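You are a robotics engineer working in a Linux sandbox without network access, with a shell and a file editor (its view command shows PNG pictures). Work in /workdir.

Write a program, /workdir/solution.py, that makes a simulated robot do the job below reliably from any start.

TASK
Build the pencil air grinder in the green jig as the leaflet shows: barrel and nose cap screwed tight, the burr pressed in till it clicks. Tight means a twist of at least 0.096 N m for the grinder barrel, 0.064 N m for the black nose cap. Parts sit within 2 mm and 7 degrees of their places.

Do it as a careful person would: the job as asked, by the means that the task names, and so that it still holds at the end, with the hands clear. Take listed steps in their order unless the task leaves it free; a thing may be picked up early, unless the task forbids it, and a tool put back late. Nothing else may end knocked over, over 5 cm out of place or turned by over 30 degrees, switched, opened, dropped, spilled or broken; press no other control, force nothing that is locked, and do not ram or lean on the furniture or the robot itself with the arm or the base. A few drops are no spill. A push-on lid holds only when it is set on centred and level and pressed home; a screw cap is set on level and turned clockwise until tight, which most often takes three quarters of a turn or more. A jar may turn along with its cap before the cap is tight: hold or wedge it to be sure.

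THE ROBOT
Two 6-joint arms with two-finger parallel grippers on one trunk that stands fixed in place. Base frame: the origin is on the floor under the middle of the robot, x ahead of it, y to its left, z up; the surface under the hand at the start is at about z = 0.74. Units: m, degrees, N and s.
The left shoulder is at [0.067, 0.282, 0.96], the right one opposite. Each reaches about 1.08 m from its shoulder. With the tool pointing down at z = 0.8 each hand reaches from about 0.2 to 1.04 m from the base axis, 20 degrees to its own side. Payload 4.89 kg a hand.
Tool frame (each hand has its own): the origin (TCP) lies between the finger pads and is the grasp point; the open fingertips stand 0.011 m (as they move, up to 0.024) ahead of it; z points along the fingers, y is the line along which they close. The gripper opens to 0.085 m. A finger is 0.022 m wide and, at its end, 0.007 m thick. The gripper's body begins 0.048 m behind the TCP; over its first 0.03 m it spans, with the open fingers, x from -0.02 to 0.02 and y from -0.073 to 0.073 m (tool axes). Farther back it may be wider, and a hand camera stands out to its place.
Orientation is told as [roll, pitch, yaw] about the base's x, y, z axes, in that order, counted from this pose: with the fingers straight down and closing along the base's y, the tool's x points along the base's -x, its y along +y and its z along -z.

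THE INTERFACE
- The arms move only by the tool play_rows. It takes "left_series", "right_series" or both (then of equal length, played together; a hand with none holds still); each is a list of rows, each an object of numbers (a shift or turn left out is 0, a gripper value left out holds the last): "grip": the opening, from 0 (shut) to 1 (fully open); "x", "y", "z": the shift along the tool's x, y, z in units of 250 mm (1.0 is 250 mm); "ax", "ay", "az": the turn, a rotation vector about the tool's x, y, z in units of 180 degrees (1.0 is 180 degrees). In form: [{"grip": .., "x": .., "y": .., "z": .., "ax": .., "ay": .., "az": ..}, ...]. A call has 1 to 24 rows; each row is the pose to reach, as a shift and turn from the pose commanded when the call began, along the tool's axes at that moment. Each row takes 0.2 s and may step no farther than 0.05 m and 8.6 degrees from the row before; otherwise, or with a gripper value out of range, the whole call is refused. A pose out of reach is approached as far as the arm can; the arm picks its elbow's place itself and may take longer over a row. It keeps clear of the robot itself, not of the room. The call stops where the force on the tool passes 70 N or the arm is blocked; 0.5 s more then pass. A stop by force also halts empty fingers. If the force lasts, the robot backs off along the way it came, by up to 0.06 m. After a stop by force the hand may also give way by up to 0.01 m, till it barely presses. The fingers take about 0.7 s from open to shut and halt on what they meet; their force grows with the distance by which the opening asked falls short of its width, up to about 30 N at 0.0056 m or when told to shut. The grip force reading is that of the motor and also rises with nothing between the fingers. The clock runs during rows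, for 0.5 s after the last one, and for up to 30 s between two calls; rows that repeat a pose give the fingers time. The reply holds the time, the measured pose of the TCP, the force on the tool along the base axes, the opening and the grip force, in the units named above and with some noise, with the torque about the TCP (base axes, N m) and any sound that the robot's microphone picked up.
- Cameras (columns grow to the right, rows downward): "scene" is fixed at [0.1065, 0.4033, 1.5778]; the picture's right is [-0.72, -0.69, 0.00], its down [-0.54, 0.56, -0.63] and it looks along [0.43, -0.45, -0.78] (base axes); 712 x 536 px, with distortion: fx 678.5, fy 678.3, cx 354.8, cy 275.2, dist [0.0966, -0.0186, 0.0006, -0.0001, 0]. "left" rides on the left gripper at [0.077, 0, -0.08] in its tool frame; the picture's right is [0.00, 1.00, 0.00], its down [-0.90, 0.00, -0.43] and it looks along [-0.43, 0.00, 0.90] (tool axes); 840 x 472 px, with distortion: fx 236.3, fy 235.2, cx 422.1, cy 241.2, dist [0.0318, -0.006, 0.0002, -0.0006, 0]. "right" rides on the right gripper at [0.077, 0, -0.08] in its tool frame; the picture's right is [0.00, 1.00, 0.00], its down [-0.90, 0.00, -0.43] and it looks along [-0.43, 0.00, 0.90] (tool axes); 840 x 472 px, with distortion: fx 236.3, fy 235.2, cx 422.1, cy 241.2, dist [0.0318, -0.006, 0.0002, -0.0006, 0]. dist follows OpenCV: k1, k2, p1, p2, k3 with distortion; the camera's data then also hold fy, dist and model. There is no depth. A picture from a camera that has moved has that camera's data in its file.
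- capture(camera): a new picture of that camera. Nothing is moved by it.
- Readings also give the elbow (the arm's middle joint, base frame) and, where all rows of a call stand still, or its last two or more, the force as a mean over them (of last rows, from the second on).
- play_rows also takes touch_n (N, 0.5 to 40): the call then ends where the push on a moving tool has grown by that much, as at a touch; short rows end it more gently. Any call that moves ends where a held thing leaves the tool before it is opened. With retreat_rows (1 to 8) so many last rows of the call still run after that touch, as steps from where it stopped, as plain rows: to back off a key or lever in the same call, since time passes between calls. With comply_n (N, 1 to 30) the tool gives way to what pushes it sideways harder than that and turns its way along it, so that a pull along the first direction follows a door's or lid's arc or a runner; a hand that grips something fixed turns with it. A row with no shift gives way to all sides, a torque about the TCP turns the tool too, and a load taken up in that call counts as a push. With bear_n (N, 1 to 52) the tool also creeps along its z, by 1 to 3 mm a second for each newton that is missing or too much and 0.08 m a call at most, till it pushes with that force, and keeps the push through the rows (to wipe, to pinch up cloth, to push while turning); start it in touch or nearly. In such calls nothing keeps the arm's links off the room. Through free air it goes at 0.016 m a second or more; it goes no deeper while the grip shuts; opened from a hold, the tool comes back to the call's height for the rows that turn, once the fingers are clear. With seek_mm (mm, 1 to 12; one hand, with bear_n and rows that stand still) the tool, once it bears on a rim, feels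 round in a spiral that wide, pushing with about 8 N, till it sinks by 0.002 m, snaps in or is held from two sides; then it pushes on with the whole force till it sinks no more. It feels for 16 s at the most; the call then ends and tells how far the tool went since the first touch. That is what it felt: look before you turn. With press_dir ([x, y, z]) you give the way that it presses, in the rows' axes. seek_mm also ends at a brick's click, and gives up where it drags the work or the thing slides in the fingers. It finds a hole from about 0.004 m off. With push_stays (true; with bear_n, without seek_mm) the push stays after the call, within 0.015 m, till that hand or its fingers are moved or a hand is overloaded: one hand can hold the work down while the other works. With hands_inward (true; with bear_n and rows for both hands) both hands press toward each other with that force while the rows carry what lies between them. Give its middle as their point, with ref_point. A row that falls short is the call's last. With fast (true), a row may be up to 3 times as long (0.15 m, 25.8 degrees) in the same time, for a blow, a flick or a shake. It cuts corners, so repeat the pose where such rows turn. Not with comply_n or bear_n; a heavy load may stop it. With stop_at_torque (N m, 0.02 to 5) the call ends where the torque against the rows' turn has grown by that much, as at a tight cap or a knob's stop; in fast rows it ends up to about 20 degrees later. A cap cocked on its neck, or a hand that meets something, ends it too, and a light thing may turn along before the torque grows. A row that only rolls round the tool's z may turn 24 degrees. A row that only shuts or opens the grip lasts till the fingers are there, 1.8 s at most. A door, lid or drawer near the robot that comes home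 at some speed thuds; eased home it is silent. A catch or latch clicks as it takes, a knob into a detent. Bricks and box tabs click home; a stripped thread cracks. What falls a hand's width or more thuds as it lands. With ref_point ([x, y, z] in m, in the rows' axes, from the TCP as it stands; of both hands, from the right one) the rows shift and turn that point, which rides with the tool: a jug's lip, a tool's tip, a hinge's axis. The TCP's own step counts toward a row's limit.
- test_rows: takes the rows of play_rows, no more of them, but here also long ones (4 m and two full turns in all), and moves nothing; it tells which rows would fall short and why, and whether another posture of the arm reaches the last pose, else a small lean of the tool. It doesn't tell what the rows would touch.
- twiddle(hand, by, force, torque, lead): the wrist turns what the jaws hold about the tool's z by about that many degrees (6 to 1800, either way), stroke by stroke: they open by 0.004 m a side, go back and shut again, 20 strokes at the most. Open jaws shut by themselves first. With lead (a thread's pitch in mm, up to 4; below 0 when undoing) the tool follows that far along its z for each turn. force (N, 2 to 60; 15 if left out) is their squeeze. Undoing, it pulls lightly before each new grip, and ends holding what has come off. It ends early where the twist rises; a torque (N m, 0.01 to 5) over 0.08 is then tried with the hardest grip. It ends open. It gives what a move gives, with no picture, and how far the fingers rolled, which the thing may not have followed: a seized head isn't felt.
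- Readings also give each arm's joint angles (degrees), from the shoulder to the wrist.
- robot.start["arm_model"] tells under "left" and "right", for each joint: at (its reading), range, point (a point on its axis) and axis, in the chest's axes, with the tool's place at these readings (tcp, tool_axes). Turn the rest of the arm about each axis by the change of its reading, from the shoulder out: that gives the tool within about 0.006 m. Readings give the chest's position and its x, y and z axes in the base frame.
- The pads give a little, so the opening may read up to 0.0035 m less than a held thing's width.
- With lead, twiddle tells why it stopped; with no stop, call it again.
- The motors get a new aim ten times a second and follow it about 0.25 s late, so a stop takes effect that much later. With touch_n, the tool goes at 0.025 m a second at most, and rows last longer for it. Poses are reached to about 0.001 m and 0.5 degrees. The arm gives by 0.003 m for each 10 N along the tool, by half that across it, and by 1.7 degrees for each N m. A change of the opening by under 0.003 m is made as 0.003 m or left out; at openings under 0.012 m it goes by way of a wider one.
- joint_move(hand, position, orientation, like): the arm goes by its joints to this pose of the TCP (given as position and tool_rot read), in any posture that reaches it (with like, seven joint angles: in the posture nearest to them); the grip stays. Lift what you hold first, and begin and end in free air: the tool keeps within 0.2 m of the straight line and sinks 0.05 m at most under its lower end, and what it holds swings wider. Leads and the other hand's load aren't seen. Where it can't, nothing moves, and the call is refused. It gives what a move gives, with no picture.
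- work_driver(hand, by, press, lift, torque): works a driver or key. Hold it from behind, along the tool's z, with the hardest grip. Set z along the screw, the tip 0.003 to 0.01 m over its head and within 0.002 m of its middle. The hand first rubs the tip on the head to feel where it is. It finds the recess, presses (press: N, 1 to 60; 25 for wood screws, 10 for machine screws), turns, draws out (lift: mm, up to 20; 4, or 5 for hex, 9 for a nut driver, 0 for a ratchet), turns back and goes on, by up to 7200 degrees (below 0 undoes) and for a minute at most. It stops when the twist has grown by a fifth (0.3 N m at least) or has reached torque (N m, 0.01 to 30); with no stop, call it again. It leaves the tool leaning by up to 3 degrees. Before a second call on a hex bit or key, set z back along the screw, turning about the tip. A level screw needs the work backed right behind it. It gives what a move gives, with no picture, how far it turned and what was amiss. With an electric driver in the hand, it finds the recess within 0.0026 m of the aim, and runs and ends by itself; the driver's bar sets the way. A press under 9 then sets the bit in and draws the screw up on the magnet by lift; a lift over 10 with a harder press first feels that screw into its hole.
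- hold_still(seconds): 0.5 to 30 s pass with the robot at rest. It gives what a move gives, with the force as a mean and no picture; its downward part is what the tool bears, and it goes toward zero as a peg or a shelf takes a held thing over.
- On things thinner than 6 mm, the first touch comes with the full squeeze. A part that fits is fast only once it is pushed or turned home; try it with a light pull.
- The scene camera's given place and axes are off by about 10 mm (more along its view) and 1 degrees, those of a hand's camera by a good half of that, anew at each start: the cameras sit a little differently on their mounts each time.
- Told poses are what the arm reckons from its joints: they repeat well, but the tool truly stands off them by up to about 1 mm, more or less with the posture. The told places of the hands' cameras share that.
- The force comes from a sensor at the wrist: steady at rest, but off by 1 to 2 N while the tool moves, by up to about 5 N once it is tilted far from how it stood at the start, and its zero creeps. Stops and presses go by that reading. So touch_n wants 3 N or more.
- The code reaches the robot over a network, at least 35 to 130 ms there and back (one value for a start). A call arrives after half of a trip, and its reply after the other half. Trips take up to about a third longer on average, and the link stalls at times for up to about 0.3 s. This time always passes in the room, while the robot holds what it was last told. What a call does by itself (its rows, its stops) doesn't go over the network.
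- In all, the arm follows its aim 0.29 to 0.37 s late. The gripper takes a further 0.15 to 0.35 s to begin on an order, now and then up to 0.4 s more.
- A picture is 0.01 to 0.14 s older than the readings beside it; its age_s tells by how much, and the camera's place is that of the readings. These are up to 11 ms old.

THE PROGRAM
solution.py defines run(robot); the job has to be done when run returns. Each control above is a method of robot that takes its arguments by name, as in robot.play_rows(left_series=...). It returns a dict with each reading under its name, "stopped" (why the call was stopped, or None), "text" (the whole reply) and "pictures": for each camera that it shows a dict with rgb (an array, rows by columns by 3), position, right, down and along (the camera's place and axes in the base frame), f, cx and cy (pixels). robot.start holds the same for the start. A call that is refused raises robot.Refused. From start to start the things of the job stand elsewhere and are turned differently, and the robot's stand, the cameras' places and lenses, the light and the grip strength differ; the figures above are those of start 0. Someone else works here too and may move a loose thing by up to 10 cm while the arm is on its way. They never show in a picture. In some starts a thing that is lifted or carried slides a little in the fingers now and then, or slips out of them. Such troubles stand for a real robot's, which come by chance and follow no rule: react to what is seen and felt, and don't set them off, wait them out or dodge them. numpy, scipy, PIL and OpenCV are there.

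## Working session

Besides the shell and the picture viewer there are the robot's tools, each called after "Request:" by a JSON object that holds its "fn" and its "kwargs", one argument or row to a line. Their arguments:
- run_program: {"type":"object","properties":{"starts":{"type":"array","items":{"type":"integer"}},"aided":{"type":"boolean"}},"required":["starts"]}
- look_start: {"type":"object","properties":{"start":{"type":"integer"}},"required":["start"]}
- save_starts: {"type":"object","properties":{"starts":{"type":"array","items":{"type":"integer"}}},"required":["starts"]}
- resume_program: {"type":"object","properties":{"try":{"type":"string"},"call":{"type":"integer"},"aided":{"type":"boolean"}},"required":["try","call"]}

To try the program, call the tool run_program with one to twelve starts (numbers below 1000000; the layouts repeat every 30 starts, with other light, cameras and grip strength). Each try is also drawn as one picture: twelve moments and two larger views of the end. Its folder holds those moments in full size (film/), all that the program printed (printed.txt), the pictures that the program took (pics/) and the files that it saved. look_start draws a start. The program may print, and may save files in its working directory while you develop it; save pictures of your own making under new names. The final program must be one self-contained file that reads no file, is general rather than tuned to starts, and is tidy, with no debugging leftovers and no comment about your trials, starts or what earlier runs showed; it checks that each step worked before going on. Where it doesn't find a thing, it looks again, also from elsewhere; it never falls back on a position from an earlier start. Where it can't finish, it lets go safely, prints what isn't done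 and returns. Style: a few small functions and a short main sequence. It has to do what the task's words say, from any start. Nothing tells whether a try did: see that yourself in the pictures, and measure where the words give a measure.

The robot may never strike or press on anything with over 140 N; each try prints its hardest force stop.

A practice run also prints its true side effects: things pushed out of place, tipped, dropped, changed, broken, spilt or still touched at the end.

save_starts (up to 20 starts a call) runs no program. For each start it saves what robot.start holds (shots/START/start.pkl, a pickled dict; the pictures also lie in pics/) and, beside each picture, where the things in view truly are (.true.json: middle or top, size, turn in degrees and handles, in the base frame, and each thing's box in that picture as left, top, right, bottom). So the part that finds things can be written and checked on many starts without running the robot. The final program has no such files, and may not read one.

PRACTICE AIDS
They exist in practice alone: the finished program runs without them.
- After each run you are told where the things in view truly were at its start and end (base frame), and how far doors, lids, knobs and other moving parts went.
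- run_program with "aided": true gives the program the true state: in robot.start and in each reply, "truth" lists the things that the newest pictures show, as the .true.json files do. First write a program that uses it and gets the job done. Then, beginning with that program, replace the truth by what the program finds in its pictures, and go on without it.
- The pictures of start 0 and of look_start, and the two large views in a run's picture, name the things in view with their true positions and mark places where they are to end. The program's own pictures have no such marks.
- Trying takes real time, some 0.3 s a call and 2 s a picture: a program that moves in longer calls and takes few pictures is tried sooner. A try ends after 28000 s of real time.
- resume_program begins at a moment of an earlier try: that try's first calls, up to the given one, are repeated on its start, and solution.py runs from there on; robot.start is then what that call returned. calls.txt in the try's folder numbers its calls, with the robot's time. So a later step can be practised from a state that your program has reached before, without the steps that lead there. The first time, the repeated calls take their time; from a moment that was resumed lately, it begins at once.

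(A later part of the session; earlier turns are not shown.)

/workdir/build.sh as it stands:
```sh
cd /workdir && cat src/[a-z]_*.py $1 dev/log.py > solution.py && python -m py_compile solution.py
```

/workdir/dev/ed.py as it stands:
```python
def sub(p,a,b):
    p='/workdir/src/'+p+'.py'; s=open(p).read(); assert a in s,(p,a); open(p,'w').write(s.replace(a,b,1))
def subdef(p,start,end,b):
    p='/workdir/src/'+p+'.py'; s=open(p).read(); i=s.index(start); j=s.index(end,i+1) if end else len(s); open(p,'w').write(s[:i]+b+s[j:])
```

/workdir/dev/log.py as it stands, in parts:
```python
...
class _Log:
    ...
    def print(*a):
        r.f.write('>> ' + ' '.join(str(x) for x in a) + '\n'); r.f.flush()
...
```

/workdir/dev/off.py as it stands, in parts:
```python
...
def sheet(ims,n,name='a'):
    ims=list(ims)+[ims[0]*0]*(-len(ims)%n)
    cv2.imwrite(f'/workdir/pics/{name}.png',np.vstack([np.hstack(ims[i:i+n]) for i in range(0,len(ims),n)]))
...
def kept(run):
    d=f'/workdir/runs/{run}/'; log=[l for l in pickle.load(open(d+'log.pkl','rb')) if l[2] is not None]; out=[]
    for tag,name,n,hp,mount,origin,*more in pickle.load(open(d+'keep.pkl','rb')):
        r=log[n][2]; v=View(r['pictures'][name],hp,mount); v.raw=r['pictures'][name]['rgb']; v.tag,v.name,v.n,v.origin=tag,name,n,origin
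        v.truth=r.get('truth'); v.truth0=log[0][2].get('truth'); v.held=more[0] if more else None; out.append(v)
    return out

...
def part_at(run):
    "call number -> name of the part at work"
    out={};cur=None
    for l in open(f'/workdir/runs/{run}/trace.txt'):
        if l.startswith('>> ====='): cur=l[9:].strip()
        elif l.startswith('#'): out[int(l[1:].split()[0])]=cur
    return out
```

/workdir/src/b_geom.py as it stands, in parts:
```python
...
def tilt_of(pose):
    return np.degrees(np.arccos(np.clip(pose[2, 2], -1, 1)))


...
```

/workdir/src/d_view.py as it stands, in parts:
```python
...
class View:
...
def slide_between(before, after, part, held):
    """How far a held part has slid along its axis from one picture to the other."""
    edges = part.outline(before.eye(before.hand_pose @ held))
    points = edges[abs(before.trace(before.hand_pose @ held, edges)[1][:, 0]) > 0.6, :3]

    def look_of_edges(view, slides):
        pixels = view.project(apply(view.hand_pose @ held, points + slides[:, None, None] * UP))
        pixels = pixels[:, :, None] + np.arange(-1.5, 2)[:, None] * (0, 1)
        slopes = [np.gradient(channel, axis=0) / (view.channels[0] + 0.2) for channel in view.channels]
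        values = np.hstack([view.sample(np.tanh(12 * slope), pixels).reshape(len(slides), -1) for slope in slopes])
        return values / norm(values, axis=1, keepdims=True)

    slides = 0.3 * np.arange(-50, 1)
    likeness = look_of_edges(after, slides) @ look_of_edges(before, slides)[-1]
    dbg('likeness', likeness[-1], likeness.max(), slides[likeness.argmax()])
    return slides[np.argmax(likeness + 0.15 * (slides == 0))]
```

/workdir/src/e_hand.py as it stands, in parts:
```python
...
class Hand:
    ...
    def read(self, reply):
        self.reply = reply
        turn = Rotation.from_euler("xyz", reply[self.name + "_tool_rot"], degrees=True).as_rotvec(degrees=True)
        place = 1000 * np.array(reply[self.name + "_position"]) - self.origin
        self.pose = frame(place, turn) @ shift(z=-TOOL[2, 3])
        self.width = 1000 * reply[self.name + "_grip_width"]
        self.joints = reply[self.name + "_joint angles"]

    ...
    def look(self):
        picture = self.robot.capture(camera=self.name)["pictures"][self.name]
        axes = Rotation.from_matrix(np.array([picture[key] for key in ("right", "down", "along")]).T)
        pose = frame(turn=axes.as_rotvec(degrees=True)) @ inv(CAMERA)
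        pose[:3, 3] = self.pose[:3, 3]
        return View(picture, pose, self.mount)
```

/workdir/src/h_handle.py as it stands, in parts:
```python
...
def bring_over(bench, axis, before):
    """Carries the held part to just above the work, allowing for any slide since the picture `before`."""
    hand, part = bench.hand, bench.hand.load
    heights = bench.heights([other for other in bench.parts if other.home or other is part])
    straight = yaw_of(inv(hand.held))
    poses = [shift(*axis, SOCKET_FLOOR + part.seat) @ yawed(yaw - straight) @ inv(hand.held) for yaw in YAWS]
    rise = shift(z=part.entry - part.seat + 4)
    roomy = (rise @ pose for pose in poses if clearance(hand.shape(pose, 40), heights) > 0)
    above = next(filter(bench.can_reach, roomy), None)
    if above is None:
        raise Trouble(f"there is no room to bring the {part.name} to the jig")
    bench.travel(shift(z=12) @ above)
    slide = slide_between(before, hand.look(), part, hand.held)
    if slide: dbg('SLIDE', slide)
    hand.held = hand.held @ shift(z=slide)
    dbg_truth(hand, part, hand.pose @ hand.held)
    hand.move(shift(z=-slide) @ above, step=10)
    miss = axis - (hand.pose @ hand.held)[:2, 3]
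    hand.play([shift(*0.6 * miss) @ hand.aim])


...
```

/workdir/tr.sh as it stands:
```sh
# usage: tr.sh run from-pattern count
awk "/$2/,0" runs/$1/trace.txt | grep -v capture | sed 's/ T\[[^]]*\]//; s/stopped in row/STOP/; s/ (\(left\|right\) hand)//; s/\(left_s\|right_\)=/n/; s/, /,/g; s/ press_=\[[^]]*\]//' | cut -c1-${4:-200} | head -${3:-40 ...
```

```bash
cd /workdir && sh tr.sh 016_start40 '===== rotor' 200 190 | awk '/===== brass/{exit} {print}' | grep '>>\|STOP'; echo; sh tr.sh 016_start40 '===== burr' 400 190 | grep '>>\|STOP\|heard'
```

```text
>> ===== rotor
>> axis [ 0.18 -0.13] 1.0
>>    truth-est red end plate [-0.1  0.6  0.5] tilt 0 0.0 yaw -22.0
>> confirm [0.16 0.04 0.   0.   0.  ] 0.58
>> pre [0.05 0.02 0.   0.   0.  ] 0.79
>>    truth-est rotor [-0.   0.4  0.5] tilt 0 0.0 yaw -83.0
>> held -0.47 -0.3 6.7
>> DROPPED
>> strays [[26.0,66.0,0.42]]
>> strays [[26.0,64.0,0.41]]
>> recognise [[0.43,0.43,42.26,78.25,8.0,214.72,88.94],[0.42,0.42,42.32,78.24,8.0,214.68,88.81],[0.41,0.41,42.35,78.16,8.0,214.88,92.69]]
>>    truth-est rotor [ 1.9  1.2 -7.3] tilt 90 88.94 yaw -55.0
>> strays [[26.0,64.0,0.44]]
>> strays [[26.0,66.0,0.4]]
>> recognise [[0.48,0.48,42.17,78.1,8.0,214.54,88.19],[0.47,0.47,42.42,78.14,8.0,214.51,89.55],[0.47,0.47,42.2,78.1,8.0,214.61,88.7]]
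>>    truth-est rotor [ 2.   1.4 -7.7] tilt 90 88.19 yaw -55.0
>> axis [0.24 0.03] 1.0
>>    truth-est red end plate [-0.1  0.4  0.5] tilt 0 0.0 yaw -22.0
>> confirm [ 1.16  0.89  0.    0.35 -1.3 ] 0.42
>> pre [0.35 0.75 0.   1.18 3.21] 0.42
>>    truth-est rotor [ 0.6  0.3 -6.8] tilt 90 89.85 yaw -55.0
>> MISSED
>> axis [ 0.27 -0.11] 1.0
>>    truth-est red end plate [-0.2  0.6  0.5] tilt 0 0.0 yaw -22.0
>> confirm [1.41 0.24 0.   2.48 4.06] 0.4
>> strays [[26.0,66.0,0.43]]
>> strays [[26.0,64.0,0.42]]
>> recognise [[0.52,0.52,44.13,79.49,0.0,214.55,84.76],[0.44,0.44,44.78,78.75,0.0,216.51,89.36],[0.43,0.43,42.32,78.32,8.0,214.45,87.93]]
>>    truth-est rotor [-0.  -0.  -2.6] tilt 90 84.76 yaw -55.0
>> confirm [ 0.95 -0.72  0.    2.12  3.16] 0.55
>> pre [-0.35  0.62  0.    0.95  3.3 ] 0.68
>>    truth-est rotor [-0.5 -0.1 -0.5] tilt 90 88.65 yaw -55.0
>> held -1.03 0.74 6.7
>> put down [-120   30    0] -75 0
#285  n24 touch_=3 t506.8 l [478.0,4.3,767.8] [0.2,-0.4,-74.8] F[0.0,0.1,0.0] w6.7 g29.3 STOP 21: touch
>> strays [[-112.0,10.0,0.38]]
>> recognise [[0.66,0.66,-113.29,14.78,0.0,104.22,93.3],[0.62,0.62,-113.26,14.55,0.0,105.45,88.78],[0.56,0.56,-113.53,14.44,0.0,105.61,82.23]]
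>>    truth-est rotor [0.4 0.7 0.9] tilt 90 93.3 yaw 15.0
>> axis [0.25 0.02] 1.0
>>    truth-est red end plate [-0.1  0.5  0.5] tilt 0 0.0 yaw -22.0
>> confirm [ 0.22 -0.64  0.    1.11 -5.07] 0.68
>> pre [-0.13  0.78  0.    0.85 -2.01] 0.7
>>    truth-est rotor [0.2 1.2 1.3] tilt 90 90.38 yaw 15.0
>> held -0.34 0.31 6.7
>> likeness 0.27 0.27 0.0
>>    truth-est rotor [-0.   0.6  0.9] tilt 0 0.23 yaw -51.0
#310  n7 touch_=3 t550.9 l [588.3,-42.6,875.4] [177.9,86.9,58.1] F[-0.7,0.7,3.1] w6.7 g29.1 STOP 7: touch
>> stopped at 66.5

>> ===== burr
>> axis [ 0.74 -0.13] 1.0
>>    truth-est rotor [-1.1 -0.1 -1. ] tilt 0 0.0 yaw -48.0
>> confirm [-0.05 -0.14  0.    0.    0.  ] 1.0
>> pre [-0.15  0.1   0.    0.    0.  ] 0.83
>>    truth-est burr [-0.4 -0.1 -1. ] tilt 0 0.0 yaw -81.0
>> held -0.55 0.4 6.0
#528  n7 t1127.7 r [595.0,-121.2,929.9] [-0.2,0.0,0.0] F[-1.2,0.5,-0.9] w10.1 g0.2 heard: thud
>> DROPPED
>> strays [[-16.0,202.0,0.17],[-6.0,140.0,0.11],[0.0,-128.0,0.14],[54.0,154.0,0.12]]
>> strays [[52.0,154.0,0.07]]
>> strays [[0.0,-126.0,0.14],[54.0,156.0,0.11]]
>> recognise [[0.8,0.8,-1.66,-137.77,12.0,81.12,84.93],[0.79,0.79,-1.65,-137.77,12.0,81.15,85.06],[0.72,0.72,-1.85,-137.62,12.0,79.43,91.21]]
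>>    truth-est burr [-0.7  0.6 -1.3] tilt 87 84.93 yaw -12.0
>> axis [0.68 0.02] 1.0
>>    truth-est rotor [-1.1 -0.2 -1. ] tilt 0 0.0 yaw -48.0
>> confirm [-0.16 -0.31  0.   -0.45 -0.76] 0.68
>> pre [-0.04  0.23  0.   -1.14  2.32] 0.7
>>    truth-est burr [-0.5  0.7 -0.8] tilt 87 87.53 yaw -12.0
>> held 0.21 -1.01 6.5
>> put down [-120  -30    0] -75 0
#554  n24 touch_=3 t1187.9 r [478.2,-54.8,764.8] [0.2,0.0,-75.0] F[-1.1,0.9,0.5] w6.5 g28.7 STOP 22: touch
>> strays [[-118.0,-36.0,0.11],[-14.0,200.0,0.18],[-10.0,140.0,0.11],[42.0,204.0,0.26],[54.0,154.0,0.13],[58.0,-234.0,0.09]]
>> recognise [[0.87,0.87,-115.32,-47.25,0.0,105.96,83.79],[0.86,0.86,-115.34,-47.23,0.0,106.0,83.56],[0.86,0.86,-115.29,-47.12,0.0,104.36,91.3]]
>>    truth-est burr [-0.1  0.  -1.7] tilt 87 83.79 yaw 13.0
>> axis [ 0.86 -0.02] 1.0
>>    truth-est rotor [-1.3 -0.2 -1. ] tilt 0 0.0 yaw -48.0
>> confirm [ 0.07 -0.57  0.   -0.46 -0.78] 0.89
>> pre [ 0.2   0.99  0.   -1.08  0.95] 0.8
>>    truth-est burr [-0.3  0.2 -0.8] tilt 87 86.17 yaw 13.0
#569  n8 touch_=4 t1215.0 r [479.0,-59.2,765.3] [-0.2,-2.3,-74.9] F[-0.7,1.3,1.0] w19.9 g0.1 STOP 8: touch
>> held 0.1 -0.63 6.5
>> likeness 0.01 0.51 -12.9
>> SLIDE -12.9
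>>    truth-est burr [-0.6 -0.2 12.1] tilt 0 0.14 yaw -7.0
>> stopped at 129.7
>> put down [-120  -30    0] -75 -6.21
#584  n24 touch_=3 t1243.7 r [477.8,-52.3,765.7] [-0.1,-6.4,-74.8] F[-1.5,1.1,-0.6] w6.5 g28.8 STOP 17: touch
>> strays [[-120.0,-32.0,0.09],[-14.0,200.0,0.19],[-8.0,142.0,0.16],[-4.0,-246.0,0.15],[36.0,-128.0,0.07]]
>> recognise [[0.92,0.92,-118.62,-42.98,0.0,104.45,90.64],[0.92,0.92,-118.63,-42.99,0.0,104.38,90.86],[0.89,0.89,-118.58,-42.94,0.0,105.82,85.02]]
>>    truth-est burr [-0.8 -0.2 -1.2] tilt 87 90.64 yaw 6.0
>> axis [ 0.75 -0.02] 0.97
>>    truth-est rotor [-1.1 -0.2 -1. ] tilt 0 0.0 yaw -48.0
>> confirm [ 0.02  0.19  0.    0.6  -0.26] 0.95
>> pre [-0.04 -0.3   0.    0.93 -4.23] 0.81
>>    truth-est burr [-0.8 -0.3 -1. ] tilt 87 85.82 yaw 6.0
>> held -0.28 -0.3 6.0
>> likeness 0.13 0.38 -14.1
>> SLIDE -14.1
>>    truth-est burr [-0.6  0.5 13.3] tilt 3 0.07 yaw -53.0
>> stopped at 130.9
>> put down [-120  -30    0] -75 0.64
#613  n24 touch_=3 t1299.1 r [478.8,-55.1,766.8] [-0.1,0.8,-74.9] F[-0.5,1.0,0.3] w6.0 g28.6 STOP 19: touch
>> strays [[-118.0,-32.0,0.1],[-14.0,202.0,0.16],[-8.0,140.0,0.09],[-4.0,-246.0,0.11]]
>> recognise [[0.88,0.88,-115.84,-43.38,0.0,103.09,91.53],[0.87,0.87,-115.87,-43.38,0.0,102.94,91.92],[0.86,0.86,-115.83,-43.43,0.0,104.84,83.77]]
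>>    truth-est burr [-0.6  0.2 -1.5] tilt 87 91.53 yaw 4.0
>> axis [1.04 0.09] 1.0
>>    truth-est rotor [-1.4 -0.3 -1. ] tilt 0 0.0 yaw -48.0
>> confirm [ 0.17 -0.29  0.    0.71  0.89] 0.94
>> pre [ 0.13  0.14  0.    1.45 -4.55] 0.82
>>    truth-est burr [-0.8  0.3 -0.7] tilt 87 87.07 yaw 4.0
>> MISSED
>> axis [0.69 0.19] 0.97
>>    truth-est rotor [-1.1 -0.4 -1. ] tilt 0 0.0 yaw -48.0
>> confirm [ 0.55  0.33  0.    0.85 -0.04] 0.01
>> strays [[-136.0,36.0,0.08],[-12.0,200.0,0.15],[-8.0,140.0,0.17]]
>> strays [[-24.0,248.0,0.11],[-16.0,200.0,0.07],[36.0,260.0,0.12]]
>> strays []
>> strays [[-136.0,40.0,0.17],[-24.0,252.0,0.27],[-18.0,-136.0,0.17],[-12.0,202.0,0.2],[-8.0,142.0,0.14]]
>> recognise [[0.88,0.88,-133.28,26.46,0.0,103.96,85.56],[0.86,0.86,-133.22,26.44,0.0,103.96,85.86],[0.85,0.85,-133.18,26.42,0.0,103.94,86.11]]
>>    truth-est burr [-0.6  1.   0.5] tilt 87 85.56 yaw 4.0
>> confirm [-0.04 -0.29  0.    0.37 -3.26] 0.63
>> pre [-0.18  0.42  0.   -0.86  0.04] 0.75
>>    truth-est burr [-0.4  1.1  0.6] tilt 87 86.09 yaw 4.0
>> held -0.93 -0.99 6.5
#657  n24 t1379.2 l [489.8,4.7,888.5] [-0.2,-0.3,-47.5] F[-0.5,0.7,-0.3] w0.0 g24.2 STOP 7: the held thing left the tool; the commanded pose is now the measured one
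>> DROPPED
>> strays [[-108.0,40.0,0.14],[-24.0,250.0,0.22],[-12.0,202.0,0.17],[-8.0,-194.0,0.1],[-8.0,140.0,0.1],[34.0,262.0,0.09]]
>> strays [[-6.0,148.0,0.09],[56.0,148.0,0.07]]
>> strays [[52.0,154.0,0.07]]
>> strays [[-108.0,40.0,0.13],[-24.0,250.0,0.22],[-12.0,200.0,0.17],[-10.0,140.0,0.09],[38.0,262.0,0.18],[44.0,204.0,0.19],[48.0,-98.0,0.07],[54.0,154.0,0.1]]
>> recognise [[0.86,0.86,-101.05,50.73,0.0,239.49,86.86],[0.86,0.86,-101.09,50.71,0.0,239.69,87.74],[0.86,0.86,-101.11,50.72,0.0,239.82,88.36]]
>>    truth-est burr [-0.8  0.7  0.8] tilt 87 86.86 yaw 147.0
>> axis [ 0.65 -0.41] 0.69
>>    truth-est rotor [-0.5  0.9  0.5] tilt 0 0.0 yaw -48.0
>> confirm [-0.4  -0.15  0.    0.23  1.  ] 0.92
>> pre [-0.08  0.19  0.    0.92 -0.82] 0.53
>>    truth-est burr [-0.5  0.9  0.6] tilt 87 86.01 yaw 147.0
>> held 0.05 -0.52 6.0
>> likeness 0.23 0.46 -12.9
>> SLIDE -12.9
>>    truth-est burr [-0.8  0.4 13.3] tilt 2 0.06 yaw 119.0
>> stopped at 130.3
>> put down [-120   30    0] -75 -3.14
#692  n24 touch_=3 t1444.7 l [477.6,5.9,765.2] [0.0,-3.2,-74.9] F[-0.7,0.7,0.5] w6.0 g28.7 STOP 17: touch
>> strays [[-120.0,28.0,0.15],[-24.0,254.0,0.28],[-18.0,-136.0,0.07],[-14.0,202.0,0.26],[-6.0,142.0,0.21]]
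>> recognise [[0.76,0.76,-116.34,16.58,0.0,104.95,85.17],[0.76,0.76,-116.36,16.58,0.0,104.98,85.0],[0.75,0.75,-116.55,16.65,0.0,103.71,91.21]]
>>    truth-est burr [-0.5  0.9  0.3] tilt 87 85.17 yaw 12.0
>> axis [ 0.6  -0.29] 0.62
>>    truth-est rotor [-0.5  0.8  0.5] tilt 0 0.0 yaw -48.0
>> confirm [ 0.03 -0.33  0.   -0.25 -0.73] 0.85
>> pre [-0.12  0.54  0.   -1.03  1.29] 0.63
>>    truth-est burr [-0.5  0.9  0.8] tilt 87 87.21 yaw 12.0
>> held -0.29 -0.8 6.5
>> likeness 0.51 0.54 -0.6
>>    truth-est burr [-0.2  0.1  0.2] tilt 0 0.21 yaw 115.0
#718  n7 touch_=3 t1488.9 l [608.8,-7.6,924.1] [1.2,85.0,61.2] F[-1.4,0.4,2.2] w6.5 g28.9 STOP 6: touch
>> stopped at 134.3
#723  n16 touch_=3 t1501.7 l [598.9,-22.4,954.1] [0.0,0.0,-0.2] F[-0.3,0.1,1.4] w0.0 g23.8 STOP 13: touch
>> press 0.8
#725  n10 bear_n=20 t1507.2 l [599.9,-23.3,952.2] [-0.4,-0.5,-0.2] F[-0.3,0.5,19.7] w0.0 g24.4 heard: snap
>> press -0.3
```

```bash
cd /workdir && cat > dev/t1.py <<'E'
exec(open('/workdir/dev/off.py').read())
vs=kept('016_start36'); pa=part_at('016_start36')
sel=[v for v in vs if pa.get(v.n)=='barrel' and 'search' in v.tag or 'survey' in v.tag]
print([(v.n,v.tag) for v in sel])
ims=[cv2.resize(v.raw[::-1,::-1,::-1].copy(),None,fx=.75,fy=.75) for v in sel[:2]+sel[-5:-1]]
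sheet(ims,2)
E
python dev/t1.py
```

```text
[(10, 'calibrate<survey '), (12, 'calibrate<survey '), (14, 'calibrate<survey '), (16, 'calibrate<survey '), (18, 'calibrate<survey '), (20, 'calibrate<survey '), (24, 'calibrate<survey '), (26, 'calibrate<survey '), (28, 'calibrate<survey '), (30, 'calibrate<survey '), (32, 'calibrate<survey '), (34, 'calibrate<survey '), (36, 'look_down<survey '), (447, 'look_down<search '), (449, 'look_down<search '), (452, 'look_down<search '), (454, 'look_down<search '), (456, 'look_down<search '), (458, 'look_down<search '), (460, 'look_down<search '), (463, 'look_down<search '), (466, 'look_down<search '), (469, 'look_down<search '), (474, 'look_down<search '), (477, 'look_down<search '), (480, 'look_down<search ')]
```

View /workdir/pics/a.png

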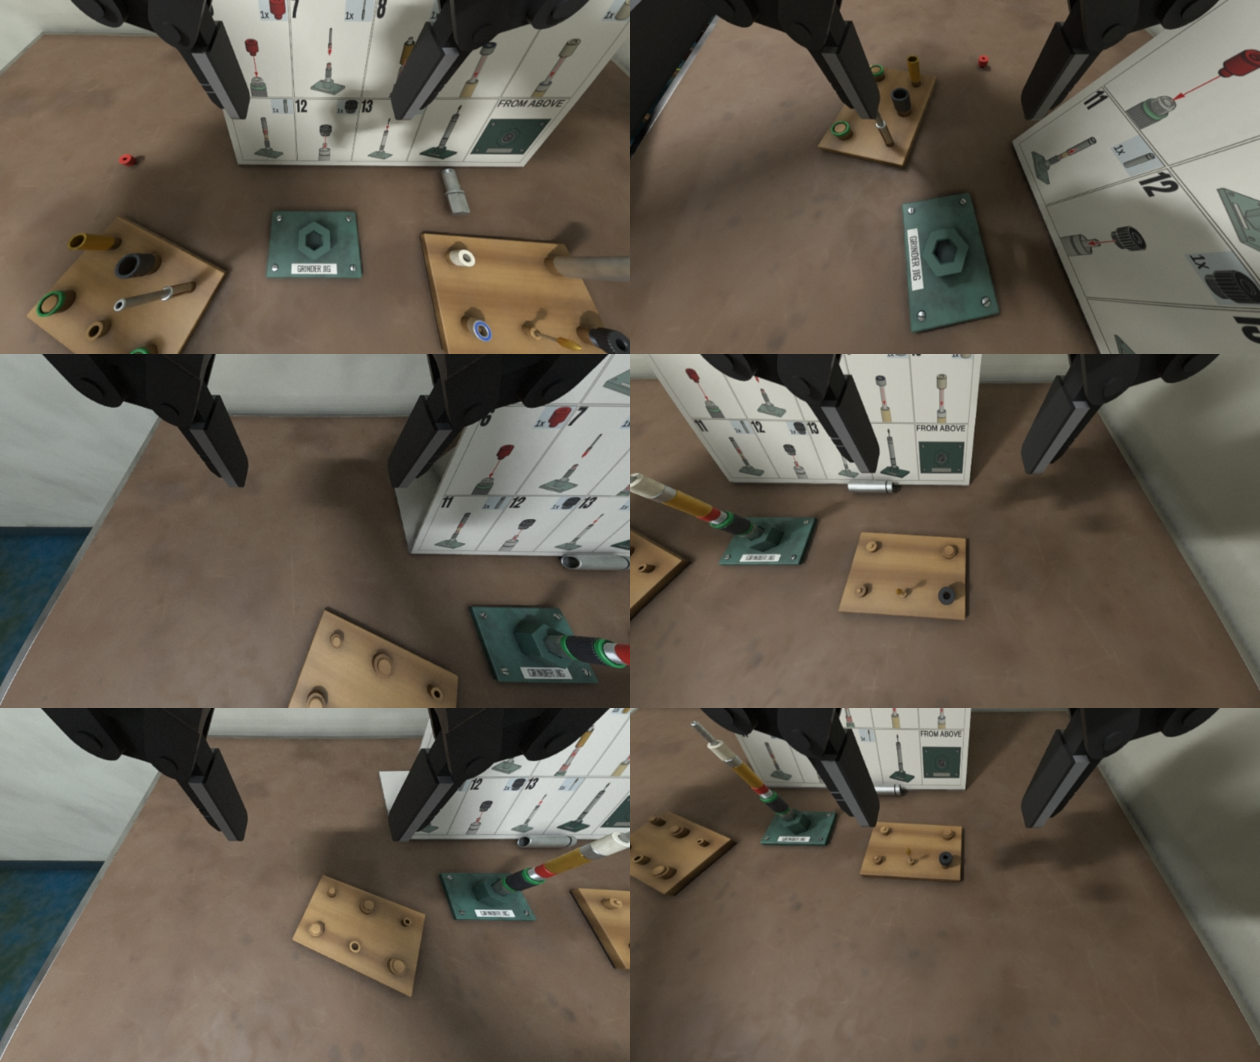

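```bash
cd /workdir && python - <<'E'
exec(open('/workdir/dev/ed.py').read())
sub('h_handle',"""    slide = slide_between(before, hand.look(), part, hand.held)
""","""    slide = slide_between(before, hand.look(), part, hand.held) if tilt_of(above) < 10 else 0
""")
sub('d_view',"slides = 0.3 * np.arange(-50, 1)","slides = -np.arange(0, min(15, part.length - part.hold), 0.3)")
sub('d_view',"look_of_edges(before, slides)[-1]","look_of_edges(before, slides)[0]")
sub('d_view',"likeness[-1], likeness.max()","likeness[0], likeness.max()")
E
sh build.sh
```

```text
(no output)
```

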